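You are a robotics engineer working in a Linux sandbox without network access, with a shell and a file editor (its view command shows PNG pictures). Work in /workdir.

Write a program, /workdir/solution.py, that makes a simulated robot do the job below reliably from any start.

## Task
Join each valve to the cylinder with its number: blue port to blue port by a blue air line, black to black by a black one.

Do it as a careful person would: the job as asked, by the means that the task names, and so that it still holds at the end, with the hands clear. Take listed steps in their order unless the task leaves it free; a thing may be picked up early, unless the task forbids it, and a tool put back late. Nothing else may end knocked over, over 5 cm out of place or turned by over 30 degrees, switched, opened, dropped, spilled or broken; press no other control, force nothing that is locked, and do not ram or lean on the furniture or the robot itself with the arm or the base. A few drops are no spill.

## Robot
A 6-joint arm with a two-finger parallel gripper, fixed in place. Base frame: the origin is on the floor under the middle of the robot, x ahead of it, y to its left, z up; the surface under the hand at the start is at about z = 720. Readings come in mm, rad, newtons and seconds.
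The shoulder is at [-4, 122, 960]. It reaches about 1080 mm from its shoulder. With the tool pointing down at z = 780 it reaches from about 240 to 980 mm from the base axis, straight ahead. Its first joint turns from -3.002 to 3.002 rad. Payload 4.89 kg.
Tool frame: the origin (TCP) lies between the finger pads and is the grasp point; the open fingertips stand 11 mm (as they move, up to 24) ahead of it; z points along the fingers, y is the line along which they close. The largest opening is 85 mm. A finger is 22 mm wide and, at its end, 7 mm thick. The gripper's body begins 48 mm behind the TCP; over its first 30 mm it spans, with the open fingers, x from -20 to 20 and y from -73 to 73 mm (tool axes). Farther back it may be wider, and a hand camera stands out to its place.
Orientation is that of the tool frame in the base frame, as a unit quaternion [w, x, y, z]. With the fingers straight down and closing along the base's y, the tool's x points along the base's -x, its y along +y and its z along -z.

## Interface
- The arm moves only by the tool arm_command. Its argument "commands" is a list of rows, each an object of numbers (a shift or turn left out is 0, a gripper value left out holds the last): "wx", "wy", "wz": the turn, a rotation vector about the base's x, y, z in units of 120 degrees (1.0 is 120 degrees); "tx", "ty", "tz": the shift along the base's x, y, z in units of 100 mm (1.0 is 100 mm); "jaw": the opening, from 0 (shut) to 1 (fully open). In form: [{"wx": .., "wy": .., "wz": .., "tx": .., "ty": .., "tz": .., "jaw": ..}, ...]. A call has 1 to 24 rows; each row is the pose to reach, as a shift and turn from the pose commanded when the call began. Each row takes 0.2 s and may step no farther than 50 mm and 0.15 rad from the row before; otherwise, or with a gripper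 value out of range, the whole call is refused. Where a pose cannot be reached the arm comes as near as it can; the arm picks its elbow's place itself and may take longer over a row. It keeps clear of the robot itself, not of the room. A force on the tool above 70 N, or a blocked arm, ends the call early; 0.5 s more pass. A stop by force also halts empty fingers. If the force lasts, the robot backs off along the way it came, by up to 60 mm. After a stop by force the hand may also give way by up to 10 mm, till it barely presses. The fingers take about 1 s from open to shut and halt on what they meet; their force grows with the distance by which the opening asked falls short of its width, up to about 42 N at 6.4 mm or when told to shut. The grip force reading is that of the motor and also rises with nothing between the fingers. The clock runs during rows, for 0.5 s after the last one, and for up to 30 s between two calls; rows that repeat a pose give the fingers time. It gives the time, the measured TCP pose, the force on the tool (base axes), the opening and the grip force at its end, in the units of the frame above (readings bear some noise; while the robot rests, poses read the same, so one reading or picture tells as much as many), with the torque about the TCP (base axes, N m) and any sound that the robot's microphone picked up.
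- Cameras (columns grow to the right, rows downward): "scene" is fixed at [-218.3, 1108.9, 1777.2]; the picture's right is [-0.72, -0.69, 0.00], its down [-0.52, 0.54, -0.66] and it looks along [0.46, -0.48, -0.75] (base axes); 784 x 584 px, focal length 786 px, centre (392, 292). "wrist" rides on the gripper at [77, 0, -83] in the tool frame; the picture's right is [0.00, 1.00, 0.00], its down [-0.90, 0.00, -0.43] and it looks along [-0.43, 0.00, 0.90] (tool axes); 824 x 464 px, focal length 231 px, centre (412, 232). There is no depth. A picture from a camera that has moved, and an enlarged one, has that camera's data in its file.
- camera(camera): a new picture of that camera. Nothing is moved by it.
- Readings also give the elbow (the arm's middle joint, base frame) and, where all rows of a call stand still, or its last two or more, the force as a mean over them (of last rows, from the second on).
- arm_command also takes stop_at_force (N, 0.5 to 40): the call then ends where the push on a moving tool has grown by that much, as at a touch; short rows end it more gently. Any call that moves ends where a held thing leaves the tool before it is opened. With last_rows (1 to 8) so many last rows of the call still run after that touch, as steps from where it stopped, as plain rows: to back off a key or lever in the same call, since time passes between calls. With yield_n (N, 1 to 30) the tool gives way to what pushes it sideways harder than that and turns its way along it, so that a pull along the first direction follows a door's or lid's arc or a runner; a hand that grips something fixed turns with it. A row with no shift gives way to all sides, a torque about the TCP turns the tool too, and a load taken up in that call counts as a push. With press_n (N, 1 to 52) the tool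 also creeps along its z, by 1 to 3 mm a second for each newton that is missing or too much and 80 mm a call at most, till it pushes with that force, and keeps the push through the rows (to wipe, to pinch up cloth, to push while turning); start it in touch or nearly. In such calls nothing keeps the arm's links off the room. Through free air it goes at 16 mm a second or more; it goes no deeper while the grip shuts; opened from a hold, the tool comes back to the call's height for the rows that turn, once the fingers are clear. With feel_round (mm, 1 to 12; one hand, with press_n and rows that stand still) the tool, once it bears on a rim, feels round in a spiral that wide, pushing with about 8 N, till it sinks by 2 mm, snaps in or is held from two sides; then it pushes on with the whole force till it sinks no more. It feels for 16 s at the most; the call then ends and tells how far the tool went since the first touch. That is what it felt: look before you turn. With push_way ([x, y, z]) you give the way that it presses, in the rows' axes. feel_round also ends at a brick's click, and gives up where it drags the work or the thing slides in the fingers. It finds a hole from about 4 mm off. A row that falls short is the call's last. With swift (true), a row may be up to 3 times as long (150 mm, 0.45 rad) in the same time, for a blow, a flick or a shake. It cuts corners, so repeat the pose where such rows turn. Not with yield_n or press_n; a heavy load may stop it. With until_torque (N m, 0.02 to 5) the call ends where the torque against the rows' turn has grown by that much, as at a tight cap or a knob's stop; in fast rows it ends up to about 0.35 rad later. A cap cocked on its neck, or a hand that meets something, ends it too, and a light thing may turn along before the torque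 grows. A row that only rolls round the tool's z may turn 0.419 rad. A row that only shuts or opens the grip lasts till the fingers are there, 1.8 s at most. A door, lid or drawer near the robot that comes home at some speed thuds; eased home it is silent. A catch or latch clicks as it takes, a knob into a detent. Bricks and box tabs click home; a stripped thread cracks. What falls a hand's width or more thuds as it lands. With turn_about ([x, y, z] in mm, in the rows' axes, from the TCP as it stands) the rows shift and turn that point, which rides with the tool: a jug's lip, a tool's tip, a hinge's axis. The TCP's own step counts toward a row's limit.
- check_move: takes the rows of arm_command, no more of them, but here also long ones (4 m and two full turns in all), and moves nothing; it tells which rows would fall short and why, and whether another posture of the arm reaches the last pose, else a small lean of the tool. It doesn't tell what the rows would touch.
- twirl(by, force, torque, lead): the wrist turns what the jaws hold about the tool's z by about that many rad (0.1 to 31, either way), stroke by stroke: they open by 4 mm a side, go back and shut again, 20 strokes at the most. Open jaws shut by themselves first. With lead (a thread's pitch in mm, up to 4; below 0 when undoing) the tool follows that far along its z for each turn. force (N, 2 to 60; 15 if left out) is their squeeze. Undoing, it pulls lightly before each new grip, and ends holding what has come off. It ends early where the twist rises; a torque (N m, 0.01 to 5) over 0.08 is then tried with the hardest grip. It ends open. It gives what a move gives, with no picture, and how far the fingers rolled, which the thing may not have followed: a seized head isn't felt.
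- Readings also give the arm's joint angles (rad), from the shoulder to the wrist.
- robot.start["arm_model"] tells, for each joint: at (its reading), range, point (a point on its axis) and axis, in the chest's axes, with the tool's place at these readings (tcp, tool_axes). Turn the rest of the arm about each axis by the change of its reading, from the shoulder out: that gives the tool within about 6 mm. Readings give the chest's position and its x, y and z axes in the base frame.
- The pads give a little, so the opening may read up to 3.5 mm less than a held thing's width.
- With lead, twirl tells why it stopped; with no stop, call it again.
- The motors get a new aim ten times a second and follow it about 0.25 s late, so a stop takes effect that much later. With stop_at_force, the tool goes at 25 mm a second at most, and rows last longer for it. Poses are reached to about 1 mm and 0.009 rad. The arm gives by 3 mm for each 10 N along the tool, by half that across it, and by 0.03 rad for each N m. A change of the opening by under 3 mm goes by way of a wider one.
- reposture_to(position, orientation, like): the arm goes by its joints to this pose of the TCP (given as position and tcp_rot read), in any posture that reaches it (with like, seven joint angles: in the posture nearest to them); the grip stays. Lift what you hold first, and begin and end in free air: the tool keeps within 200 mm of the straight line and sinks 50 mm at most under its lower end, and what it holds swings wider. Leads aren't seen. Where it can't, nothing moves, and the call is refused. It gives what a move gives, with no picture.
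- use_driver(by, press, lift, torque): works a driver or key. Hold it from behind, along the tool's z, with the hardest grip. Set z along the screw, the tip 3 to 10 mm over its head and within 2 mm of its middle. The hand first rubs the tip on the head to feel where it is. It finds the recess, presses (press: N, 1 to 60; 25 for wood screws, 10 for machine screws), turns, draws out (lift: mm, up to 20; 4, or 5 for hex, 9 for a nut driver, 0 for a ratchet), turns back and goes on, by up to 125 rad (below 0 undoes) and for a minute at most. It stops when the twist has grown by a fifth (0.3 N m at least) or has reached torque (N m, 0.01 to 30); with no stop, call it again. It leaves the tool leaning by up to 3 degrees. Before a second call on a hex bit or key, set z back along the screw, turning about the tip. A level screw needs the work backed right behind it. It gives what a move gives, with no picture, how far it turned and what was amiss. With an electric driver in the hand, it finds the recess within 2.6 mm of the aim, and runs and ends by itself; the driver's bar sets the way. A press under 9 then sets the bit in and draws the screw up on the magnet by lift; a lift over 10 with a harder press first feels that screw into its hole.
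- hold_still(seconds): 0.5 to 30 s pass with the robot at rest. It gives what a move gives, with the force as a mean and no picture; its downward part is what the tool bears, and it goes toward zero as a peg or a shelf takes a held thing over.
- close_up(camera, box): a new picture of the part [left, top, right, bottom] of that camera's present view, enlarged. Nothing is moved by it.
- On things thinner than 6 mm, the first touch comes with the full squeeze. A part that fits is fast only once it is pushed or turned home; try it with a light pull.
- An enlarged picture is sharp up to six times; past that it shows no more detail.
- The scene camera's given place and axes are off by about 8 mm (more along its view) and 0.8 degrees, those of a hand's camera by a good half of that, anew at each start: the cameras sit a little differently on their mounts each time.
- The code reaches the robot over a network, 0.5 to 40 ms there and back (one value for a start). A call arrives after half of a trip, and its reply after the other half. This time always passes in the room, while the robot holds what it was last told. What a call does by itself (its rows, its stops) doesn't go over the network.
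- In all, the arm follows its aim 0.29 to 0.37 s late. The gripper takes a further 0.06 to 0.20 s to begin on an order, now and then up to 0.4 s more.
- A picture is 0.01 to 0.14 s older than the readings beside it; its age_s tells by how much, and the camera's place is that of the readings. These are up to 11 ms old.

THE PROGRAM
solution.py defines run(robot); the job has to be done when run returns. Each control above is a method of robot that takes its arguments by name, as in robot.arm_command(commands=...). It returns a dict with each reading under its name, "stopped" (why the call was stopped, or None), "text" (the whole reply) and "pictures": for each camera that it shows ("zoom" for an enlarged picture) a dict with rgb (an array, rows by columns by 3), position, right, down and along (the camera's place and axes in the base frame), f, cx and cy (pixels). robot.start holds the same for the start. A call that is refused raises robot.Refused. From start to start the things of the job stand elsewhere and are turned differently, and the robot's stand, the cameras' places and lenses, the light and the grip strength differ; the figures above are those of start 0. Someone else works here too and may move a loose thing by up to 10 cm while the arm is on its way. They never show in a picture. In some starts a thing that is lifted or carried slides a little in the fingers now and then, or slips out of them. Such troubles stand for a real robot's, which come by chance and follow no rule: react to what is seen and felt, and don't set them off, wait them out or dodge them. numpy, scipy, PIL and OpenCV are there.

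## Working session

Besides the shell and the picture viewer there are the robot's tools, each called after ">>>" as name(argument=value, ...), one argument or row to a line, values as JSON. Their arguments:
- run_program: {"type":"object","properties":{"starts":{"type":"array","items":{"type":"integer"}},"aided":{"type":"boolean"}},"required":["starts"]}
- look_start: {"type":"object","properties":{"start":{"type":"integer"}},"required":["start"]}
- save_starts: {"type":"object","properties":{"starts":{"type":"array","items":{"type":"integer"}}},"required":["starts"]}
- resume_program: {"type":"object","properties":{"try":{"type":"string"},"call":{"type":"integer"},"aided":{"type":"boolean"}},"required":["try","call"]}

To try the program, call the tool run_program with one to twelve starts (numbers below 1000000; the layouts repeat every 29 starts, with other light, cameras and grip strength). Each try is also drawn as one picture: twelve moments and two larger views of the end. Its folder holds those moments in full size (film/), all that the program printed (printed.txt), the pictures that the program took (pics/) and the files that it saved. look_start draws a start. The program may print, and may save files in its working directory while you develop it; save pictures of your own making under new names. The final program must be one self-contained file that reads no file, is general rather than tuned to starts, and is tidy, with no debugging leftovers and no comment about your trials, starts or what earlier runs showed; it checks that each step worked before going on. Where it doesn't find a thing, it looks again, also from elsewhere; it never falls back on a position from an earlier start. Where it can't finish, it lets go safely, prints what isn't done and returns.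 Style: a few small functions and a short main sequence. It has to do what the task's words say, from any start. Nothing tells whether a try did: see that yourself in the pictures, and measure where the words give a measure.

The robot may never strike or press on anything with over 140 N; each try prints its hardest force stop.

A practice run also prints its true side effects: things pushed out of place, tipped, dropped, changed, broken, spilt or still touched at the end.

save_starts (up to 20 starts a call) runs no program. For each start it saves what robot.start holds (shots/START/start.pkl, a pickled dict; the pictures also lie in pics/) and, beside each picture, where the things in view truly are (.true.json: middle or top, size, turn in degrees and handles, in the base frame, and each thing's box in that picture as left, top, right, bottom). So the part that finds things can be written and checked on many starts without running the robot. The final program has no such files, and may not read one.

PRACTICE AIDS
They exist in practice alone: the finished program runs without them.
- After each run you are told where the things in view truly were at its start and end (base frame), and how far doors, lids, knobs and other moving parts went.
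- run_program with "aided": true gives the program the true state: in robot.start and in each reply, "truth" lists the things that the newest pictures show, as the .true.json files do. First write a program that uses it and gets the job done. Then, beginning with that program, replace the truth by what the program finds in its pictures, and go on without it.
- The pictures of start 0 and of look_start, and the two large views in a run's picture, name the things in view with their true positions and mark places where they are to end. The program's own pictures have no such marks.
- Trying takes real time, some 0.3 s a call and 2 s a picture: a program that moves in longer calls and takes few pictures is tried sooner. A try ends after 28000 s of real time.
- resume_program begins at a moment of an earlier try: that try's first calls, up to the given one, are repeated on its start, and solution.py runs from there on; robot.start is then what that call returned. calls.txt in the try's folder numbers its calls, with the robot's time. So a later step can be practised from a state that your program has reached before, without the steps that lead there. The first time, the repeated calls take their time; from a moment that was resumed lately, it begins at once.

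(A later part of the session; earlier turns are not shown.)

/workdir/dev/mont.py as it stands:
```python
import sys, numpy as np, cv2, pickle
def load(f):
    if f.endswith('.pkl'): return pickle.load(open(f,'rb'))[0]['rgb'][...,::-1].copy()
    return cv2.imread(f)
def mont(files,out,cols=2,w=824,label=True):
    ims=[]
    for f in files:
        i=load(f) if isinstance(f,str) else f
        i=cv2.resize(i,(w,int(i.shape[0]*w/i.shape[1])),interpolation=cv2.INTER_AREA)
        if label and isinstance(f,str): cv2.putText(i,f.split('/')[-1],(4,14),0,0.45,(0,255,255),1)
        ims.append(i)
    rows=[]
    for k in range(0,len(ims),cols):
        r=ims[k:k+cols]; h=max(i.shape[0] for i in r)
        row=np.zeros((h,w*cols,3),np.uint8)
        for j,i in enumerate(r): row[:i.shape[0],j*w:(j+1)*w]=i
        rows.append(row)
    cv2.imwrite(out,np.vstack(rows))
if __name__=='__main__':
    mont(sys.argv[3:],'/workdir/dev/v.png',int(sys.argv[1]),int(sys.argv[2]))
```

View /workdir/dev/v1.png

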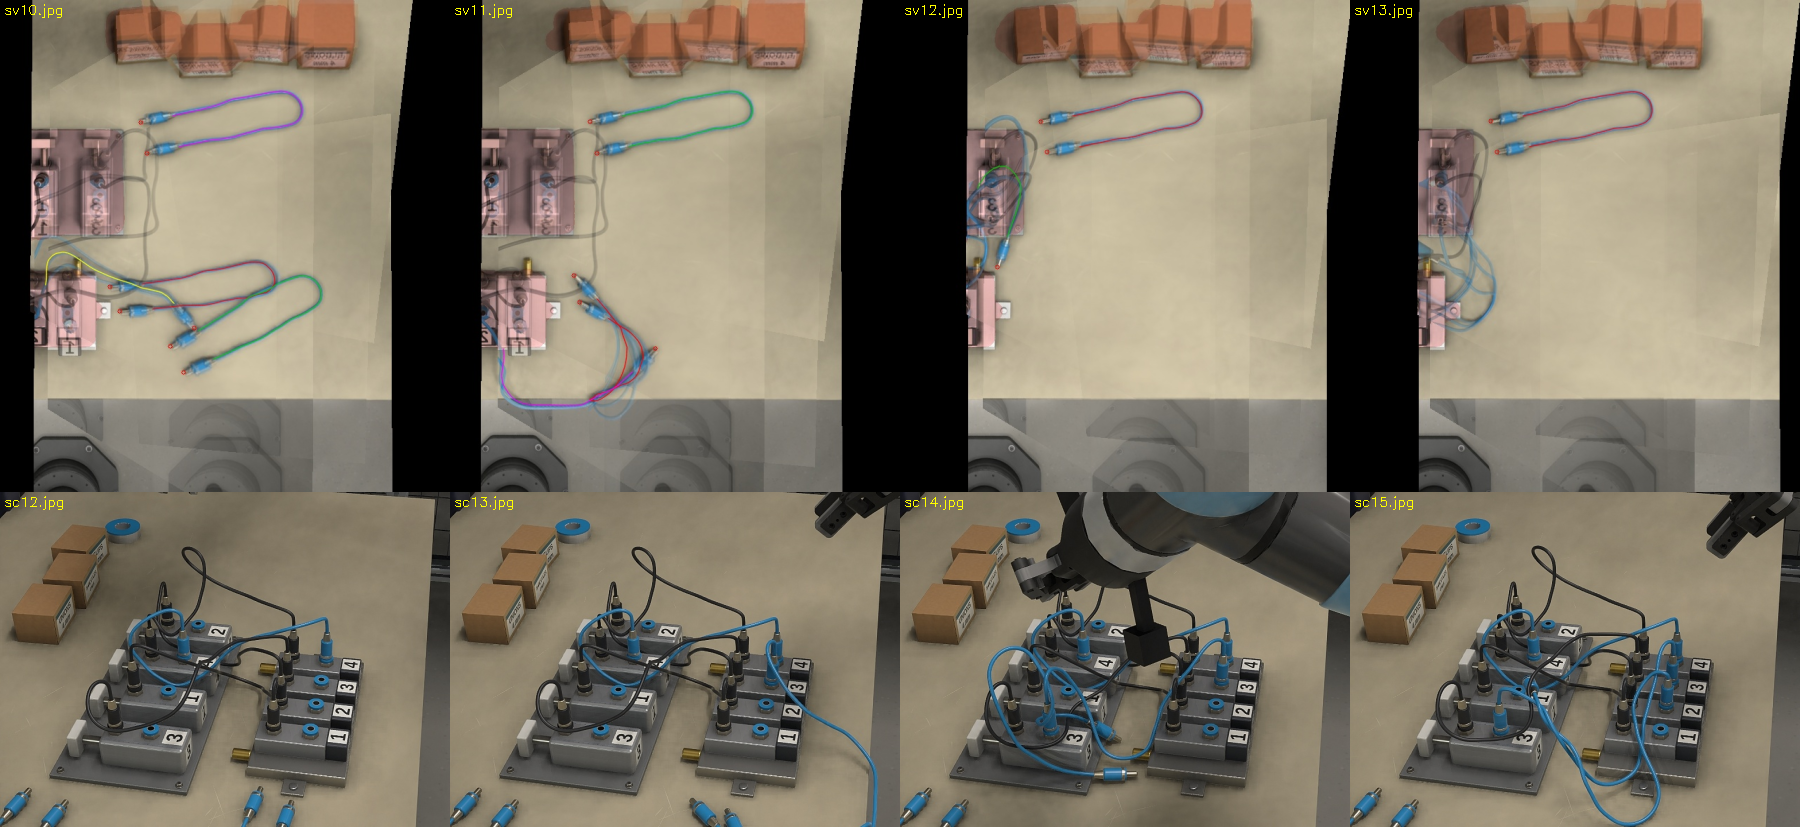

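View /workdir/dev/v.png

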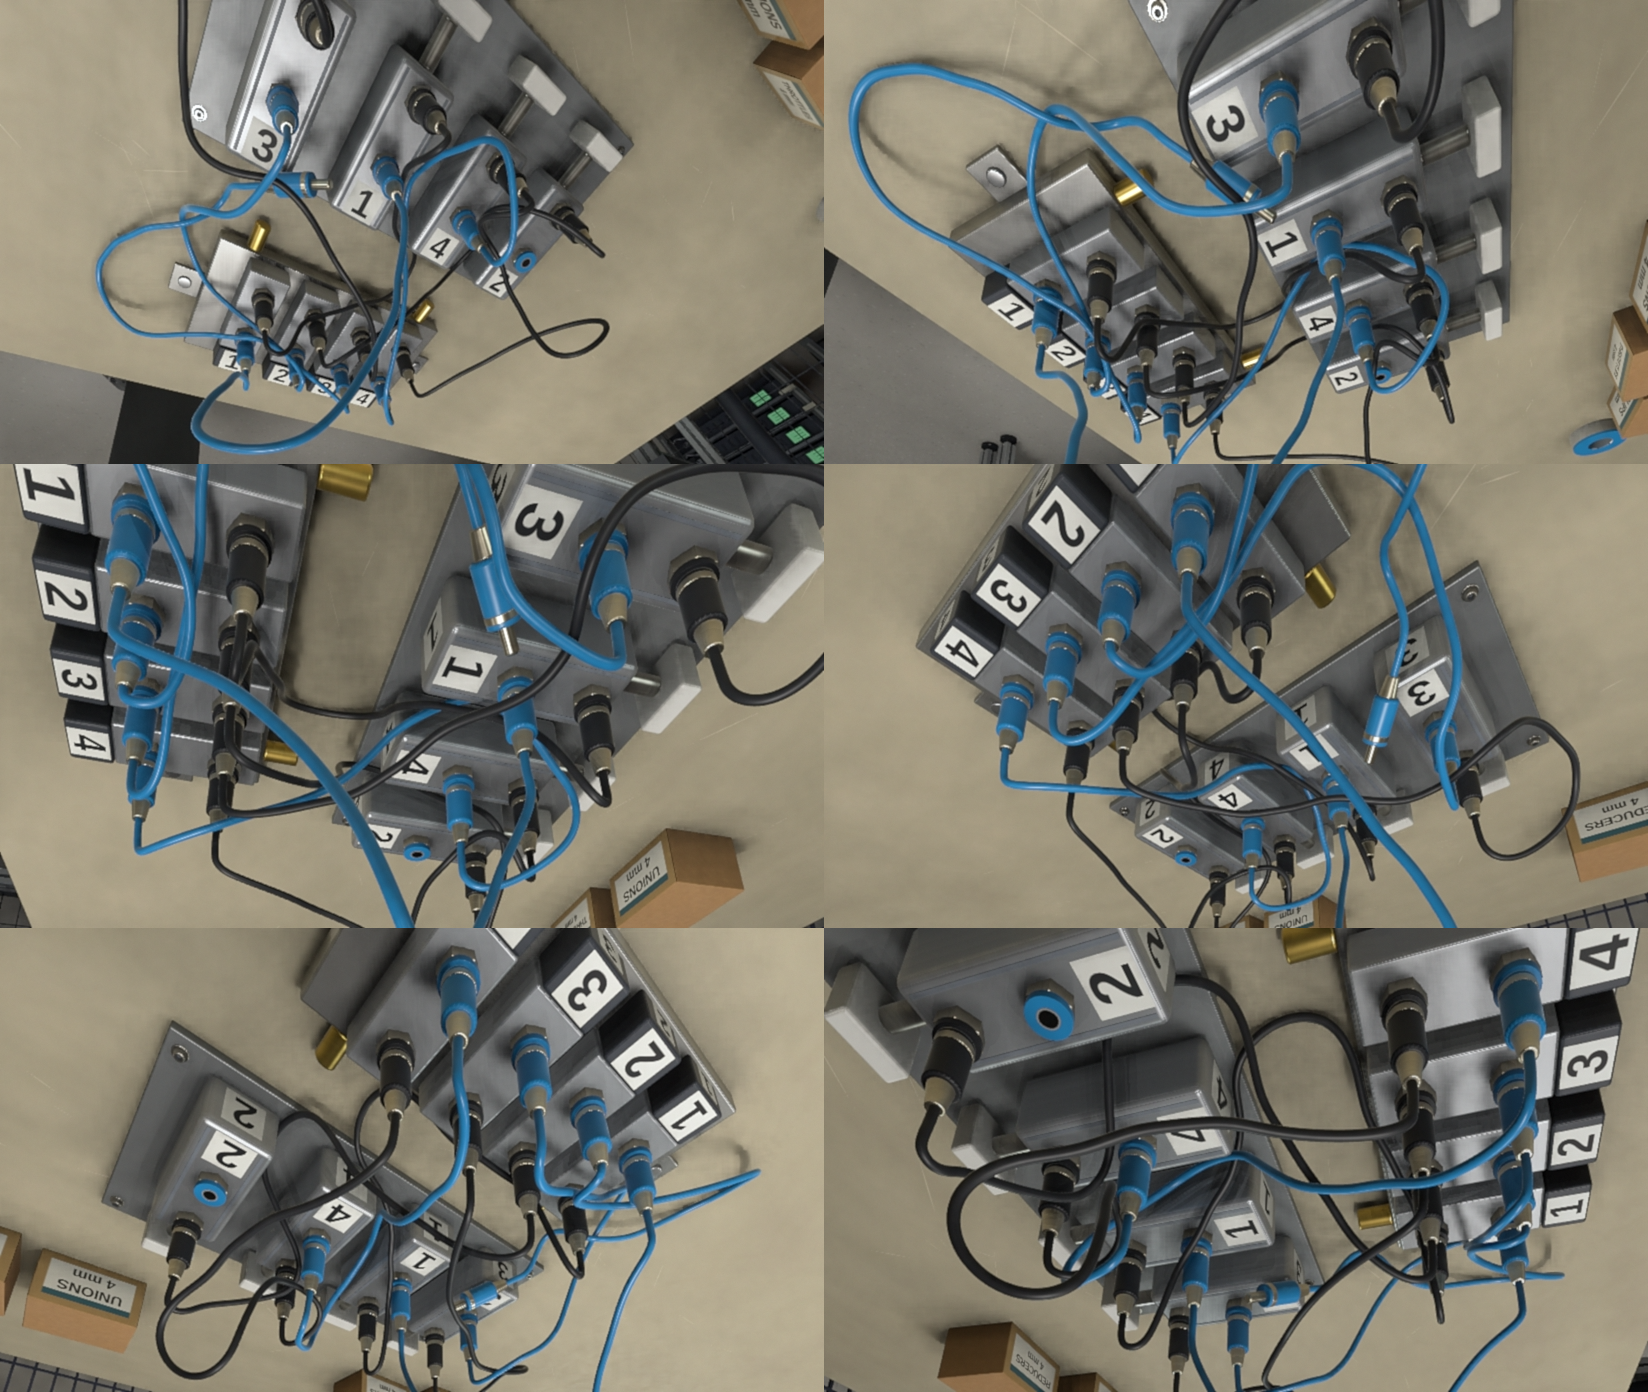

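```bash
cd /workdir && for s in 15; do echo == $s; grep -v "hover\|grip " runs/015_start$s/log.txt | cut -c1-150 | sed 's/it sank and bears again, or is h//; s/"time_s.*//' | awk '$1>440 && $1<1560'; done
```

```text
== 15
449 plug (0, 1, 2) -15 [ 0.9 -0.5 -0. ]
460 hold 0.45 [-0.5 -0.2  0.5] 40.44 -0.28 [-7.5 -0.2 21.9] [ 1.1  0.5 -0.5]
466 hold 0.48 [ 0.7  0.3 -0.4] 42.36 -0.37 [-6.9  0.1 21.5] [-0.3  0.2  0.7]
471 pressed [-0.7 -0.7  4.5] None   [-0.9 -0.7  7.4] 
476 plug (0, 1, 2) 45 [-0.7 -0.7  0. ]
479 hold 0.48 [-0.5  0.4  0.3] 42.48 -0.38 [-7.4  0.5 21.8] [-0.6 -0.3 -0.4]
486 hold 0.48 [-0.1 -0.5  0.1] 43.03 -0.41 [-7.4  0.  21.8] [-0.3 -0.9 -0.2]
491 pressed [-0.  -0.1  4. ] None   [-0.6 -0.8  7.7] 
495 plug (0, 1, 2) 135 [ 0.7 -0.7  0. ]
499 hold 0.44 [ 0.2 -0.1 -0.1] 41.65 -0.39 [-7.2 -0.  21.8] [-0.7 -0.1 -1. ]
505 hold 0.51 [ 0.6 -0.1 -0.6] 42.93 -0.29 [-6.6 -0.2 21.2] [-0.1  0.5 -0.6]
515 pressed [1.4 0.7 4. ] None   [ 0.8  0.1 10.4] 
520 plug (0, 1, 2) 5 [-0.7  0.7  0. ]
524 hold 0.44 [-0.4  0.3  0.4] 44.52 -0.36 [-7.   0.2 21.6] [ 0.8 -0.1 -0.4]
529 stopped stopped in row 12: the force on the tool changed by as much as was asked; the commanded po [ 0.5 -1.2  2.7] [314.6 461.  822.4]
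532 plug (0, 1, 2) -25 [0.7 0.7 0. ]
536 hold 0.43 [ 0.3  1.  -0.3] 45.23 0.73 [-6.7  1.1 21.3] [-0.9 -0.5  0.1]
542 hold 0.49 [-0.4 -1.   0.4] 46.05 0.58 [-7.1  0.1 21.6] [-0.1  0.2  0.3]
547 pressed [-0.7 -0.2  2.9] snap   [-0.7 -0.1  6.8] 
552 scene 4
552 TROUBLE the coupling does not go into its port
565 hold 0.43 [ 0.4  0.2 -0.1] 40.98 -0.09 [-6.6  0.2 21.2] [ 0.6  0.3 -0.5]
591 survey 3 4s black (0.49,0.48 0.80/0.30 b0.5) (0.49,0.50 0.80/0.60 b0.0) (0.52,- 0.67/0.00 b1.5) (0.52,- 0.50/0.00 b0.0)
591 first [4.2, 4.2, 5.7, 5.7, 19.4]
591 take 32 0 24.00 True 0.00
605 rest [ 106. -234.]
631 plug (0, 1, 2) -15 [ 0.6 -0.8 -0. ]
641 hold 0.46 [-1.3  0.1  1.5] 33.79 0.14 [-8.4  0.1 21.6] [-0.2  0.1 -0.6]
648 hold 0.45 [0.2 0.4 0.1] 34.62 -0.15 [-8.2  0.5 21.6] [-0.5 -0.2 -0.1]
653 pressed [-0.2  0.4  1. ] snap   [-0.7  0.   6.5] 
664 scene 5
676 survey 4 3s black (0.51,0.51 0.78/0.58 b0.0) (0.52,- 0.44/0.00 b1.0) (0.45,- 0.65/0.00 b1.0) (0.55,- 0.51/0.00 b1.0)
689 survey 5 7s black (0.49,0.49 0.80/0.60 b0.0) (0.45,0.00 0.43/0.00 b0.6) (0.49,- 0.50/0.00 b1.0) (0.48,- 0.48/0.00 b3.0)
689 second None None False
689 rest [  34. -234.]
689 rest [  50. -226.]
740 plug (0, 1, 2) -5 [ 0.8 -0.6 -0. ]
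750 hold 0.44 [-1.3  0.  -0. ] 31.03 0.18 [-6.4  0.  20.8] [-0.1 -0.4  0.2]
756 hold 0.46 [ 0.1 -0.1  0.2] 32.66 0.49 [-6.3 -0.1 21. ] [-0.3 -0.8  0.2]
762 pressed [-0.7 -0.2  1.1] snap   [-0.2  0.6  8.2] 
773 scene 6
785 survey 6 4s black (0.47,0.48 0.80/0.60 b0.0) (0.47,0.53 0.40/0.20 b0.0)
798 survey 7 6s black (0.46,0.47 0.81/0.61 b0.0) (0.46,0.00 0.64/0.44 b0.0)
798 second [  50.1 -256.1] 278.33 True
798 take 32 0 24.00 True 0.00
823 plug (1, 1, 0) 75 [0. 0. 0.]
828 hold 0.46 [-1.8  0.  -2.3] 31.21 0.09 [-8.5  0.  18.3] [ 0.  -0.5 -0.6]
833 hold 0.40 [-1.7  0.2  2.9] 30.77 0.11 [-10.1   0.2  21.2] [-0.3  0.   0.4]
842 pressed [-2.3  2.3 -0.6] snap   [-0.4 -0.4  7.8] 
852 scene 7
852 first [5.6, 5.6]
852 take 32 0 24.00 True 0.53
866 rest [  58. -282.]
899 plug (0, 1, 1) -5 [ 0.7 -0.7 -0. ]
909 hold 0.48 [-1.5  0.1  0.7] 31.99 0.28 [-7.4  0.1 21. ] [-0.7 -0.4 -0.7]
915 hold 0.50 [0.3 0.  0. ] 35.11 0.55 [-7.1  0.1 21.1] [ 0.4 -0.3  0.5]
920 pressed [-0.2 -0.3  1. ] snap   [-0.8 -0.5  6.6] 
931 scene 8
943 survey 8 3s black (0.39,- 0.75/0.00 b1.0) (0.51,- 0.36/0.00 b0.0) (0.50,- 0.43/0.00 b0.0)
955 survey 9 5s black (0.42,0.00 0.63/0.43 b0.0)
955 second [  40.1 -332.5] 311.20 True
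955 take 32 0 24.00 True 0.00
984 plug (1, 1, 3) 155 [0. 0. 0.]
996 hold 0.46 [-2.6  0.1  5.1] 31.76 -0.38 [-10.    0.1  25.4] [-0.6  0.4 -0.9]
1001 hold 0.54 [ 2.8 -0.2 -3.6] 31.51 -0.26 [-7.2 -0.1 21.8] [ 0.7 -0.2  0.5]
1007 pressed [-0.1 -0.1  0.2] snap   [-0.3  0.   7.6] 
1017 scene 9
1033 survey 10 3s black (0.52,- 0.45/0.00 b0.0)
1033 first [15.1]
1033 take 105 -35 24.00 False 13.48
1056 hold 0.28 [-1.   0.   6.7] 97.44 -0.28 [ 1.1  0.  26.1] [0.5 0.3 0.8]
1062 caged 0.47 [-0.3 17.4  0. ] -14.60
1066 hold 0.52 [ -5.1   0.  -13.4] 21.53 0.53 [-11.6   0.    7.2] [-0.2  0.1  0.2]
1066 rest [  58. -322.]
1100 scene 10
1100 TROUBLE the coupling does not go into its port
1117 stopped stopped in row 1: the force on the tool changed by as much as was asked; the commanded pos [ 2.   0.9 -2.9] [499.4 296.2 768.8]
1120 stopped stopped in row 4: the force on the tool changed by as much as was asked; the commanded pos [ 0.1 -0.1  0. ] [498.2 317.9 777.9]
1144 survey 11 3s black (0.44,- 0.42/0.00 b0.0)
1144 first [-0.0]
1144 take 40 0 24.00 True 2.03
1156 rest [ 106. -322.]
1186 plug (0, 1, 0) -15 [ 0.6 -0.8 -0. ]
1196 hold 0.53 [ 0.4 -0.1  1.2] 40.28 0.16 [-5.5 -0.1 22.6] [ 0.3  0.5 -0.5]
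1202 hold 0.48 [-0.2  0.3 -0. ] 38.22 0.28 [-5.7  0.1 22.6] [1.  0.3 0.2]
1207 pressed [0.  0.1 1.1] snap   [-0.7 -1.1  6.3] 
1218 scene 11
1229 survey 12 2s black 
1240 survey 13 4s black 
1240 second None None False
1240 rest [  10. -322.]
1240 rest [ -38. -306.]
1289 plug (0, 1, 0) -5 [ 0.8 -0.6 -0. ]
1299 hold 0.46 [-1.1  0.2 -0.5] 31.60 0.17 [-7.1  0.2 20.7] [-0.2  0.7 -0.1]
1305 hold 0.47 [0.2 0.2 0.1] 31.54 0.09 [-6.9  0.4 20.8] [0.5 0.2 0.1]
1311 pressed [-0.1  0.2  0.9] snap   [-0.2  1.3  6.3] 
1321 scene 12
1333 survey 14 2s black 
1345 survey 15 4s black 
1345 second None None False
1345 rest [  82. -282.]
1345 rest [  34. -282.]
1393 plug (0, 1, 0) -15 [ 0.6 -0.8 -0. ]
1402 hold 0.49 [-1.3  0.  -0.3] 30.84 0.19 [-7.4  0.  21.9] [ 0.4  0.1 -0.2]
1408 hold 0.45 [-0.4  0.3  0.5] 31.75 0.36 [-7.8  0.4 22.4] [-0.6 -0.5  0.3]
1413 pressed [0.6 0.7 0.5] snap   [-0.5  0.6  6.4] 
1423 scene 13
1435 survey 16 2s black 
1446 survey 17 4s black 
1446 second None None False
1446 rest [ -14. -266.]
1446 rest [ -78. -282.]
1487 TROUBLE the coupling slipped out of the fingers
1501 survey 18 2s black 
1501 first []
1501 TROUBLE no line was found that can be taken
1521 survey 19 2s black (0.33,- 0.47/0.00 b0.0)
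1521 first []
1521 TROUBLE no line was found that can be taken
1538 survey 20 2s black 
1538 first []
1538 TROUBLE no line was found that can be taken
1557 survey 21 2s black 
1557 first []
1557 TROUBLE no line was found that can be taken
```

```bash
cd /workdir && r=runs/015_start15; python3 dev/mont.py 4 450 $r/sv02.jpg $r/sv03.jpg $r/sv04.jpg $r/sv06.jpg $r/sv08.jpg $r/sv10.jpg $r/sv11.jpg $r/sv12.jpg $r/sv14.jpg $r/sv16.jpg $r/sv18.jpg $r/sv20.jpg; awk '$1<440' $r/log.txt | grep -v "hover\|grip " | cut -c1-150 | sed 's/it sank and bears again, or is h//; s/"time_s.*//'
```

```text
38 survey 0 6s black (0.49,0.48 0.75/0.50 b2.0) (0.50,0.50 0.79/0.59 b0.0) (0.50,0.50 0.83/0.63 b0.0) (0.46,0.46 0.74/0.50 b0.0)
38 first [16.3, 16.3, 5.7, 5.7, 1.9, 1.9, 2.3, 2.3]
38 take 32 0 24.00 True 0.00
54 rest [ 138. -186.]
86 plug (0, 1, 3) -105 [ 0.5 -0.9 -0. ]
97 hold 0.46 [-1.  -0.3  1.3] 33.52 -0.32 [-8.1 -0.3 21.4] [-0.1  0.  -0.4]
103 hold 0.50 [ 0.8  0.5 -1.7] 32.03 -0.27 [-7.3  0.2 19.7] [-0.5 -0.2  0.1]
108 pressed [-0.4  0.9  1.5] snap   [-0.7 -0.6  6.9] 
119 scene 1
129 survey 1 5s black (0.48,0.50 0.71/0.50 b2.0) (0.50,0.48 0.80/0.60 b0.0) (0.45,0.45 0.73/0.50 b0.0) (0.46,- 0.73/0.00 b0.0)
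129 second [ 110.6 -224.5] 294.61 True
129 take 40 0 24.00 True 2.86
160 plug (1, 1, 2) 105 [0. 0. 0.]
168 hold 0.50 [-0.3  0.3  1.6] 39.30 0.56 [-8.3  0.3 24. ] [ 0.5 -0.4 -1. ]
173 hold 0.51 [ 0.4 -0.2 -1. ] 38.14 0.88 [-7.9  0.1 23. ] [0.6 0.3 0.5]
179 pressed [-0.2 -0.7  0.9] snap   [-1.  -0.4  7. ] 
190 scene 2
190 first [16.5, 16.5, 5.7, 5.7, 1.7, 1.7]
190 take 32 0 24.00 True 0.00
205 rest [  66. -234.]
234 plug (0, 1, 2) -5 [ 0.7 -0.7 -0. ]
244 hold 0.44 [-0.9  0.1  0.9] 32.49 0.24 [-8.4  0.1 20.5] [ 0.1 -0.2  0.1]
250 hold 0.47 [-0.   0.2  0.3] 34.14 0.30 [-8.4  0.3 20.8] [0.3 0.  0.2]
256 pressed [-0.2  0.1  4. ] None   [-0.5 -0.4  9.4] 
261 plug (0, 1, 2) -15 [-0.7 -0.7  0. ]
265 hold 0.49 [ 0.3 -0.1 -0.6] 34.75 0.20 [-8.2  0.1 20.2] [ 0.1  0.7 -0.3]
271 hold 0.47 [-0.5 -0.   0.1] 35.02 0.20 [-8.7  0.1 20.3] [ 0.5  0.1 -1.1]
278 pressed [0.6 0.4 4.4] None   [-0.2 -0.2  9.1] 
283 plug (0, 1, 2) 55 [ 0.7 -0.7  0. ]
287 hold 0.44 [ 0.5  0.1 -0.6] 34.89 -0.09 [-8.1  0.2 19.7] [-0.3  0.5 -0.1]
294 hold 0.51 [0.2 0.1 0.2] 35.17 -0.28 [-8.   0.2 19.9] [ 0.  -0.6  0.3]
301 pressed [-0.5 -0.5  4.1] None   [ 0.1 -0.5 10.1] 
305 plug (0, 1, 2) 135 [-0.7  0.7  0. ]
309 hold 0.51 [-0.5 -0.4  0.3] 36.26 -0.47 [-8.4 -0.1 20.1] [-0.2  0.5  0.7]
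316 hold 0.48 [ 0.5 -0.   0.1] 37.07 -0.57 [-7.9 -0.2 20.2] [ 0.8 -0.5 -0.4]
321 pressed [ 0.4 -0.   4.1] None   [-0.4 -0.8  6.4] 
326 plug (0, 1, 2) 155 [0.7 0.7 0. ]
330 hold 0.40 [-0.1  0.   0.1] 36.80 -0.81 [-8.1 -0.1 20.3] [-0.4 -0.2 -0.1]
336 hold 0.46 [-3.5  0.   4.6] 36.09 -0.73 [-11.5  -0.1  24.9] [-0.1 -0.6  0. ]
354 pressed [ 1.3  2.9 10.6] None  [ 0.2 -0.1  7.8] 
359 scene 3
359 TROUBLE the coupling does not go into its port
378 hold 0.40 [-0.5 -0.  -0.2] 32.06 0.38 [-8.  -0.  19.4] [-1.   0.8  0.4]
404 survey 2 5s black (0.48,0.49 0.79/0.59 b0.0) (0.50,0.49 0.73/0.28 b1.0) (0.50,- 0.69/0.00 b0.0)
404 first [5.5, 5.5, 8.5, 11.5, 0.0]
404 take 40 0 17 True 2.78
419 rest [  -6. -234.]
```

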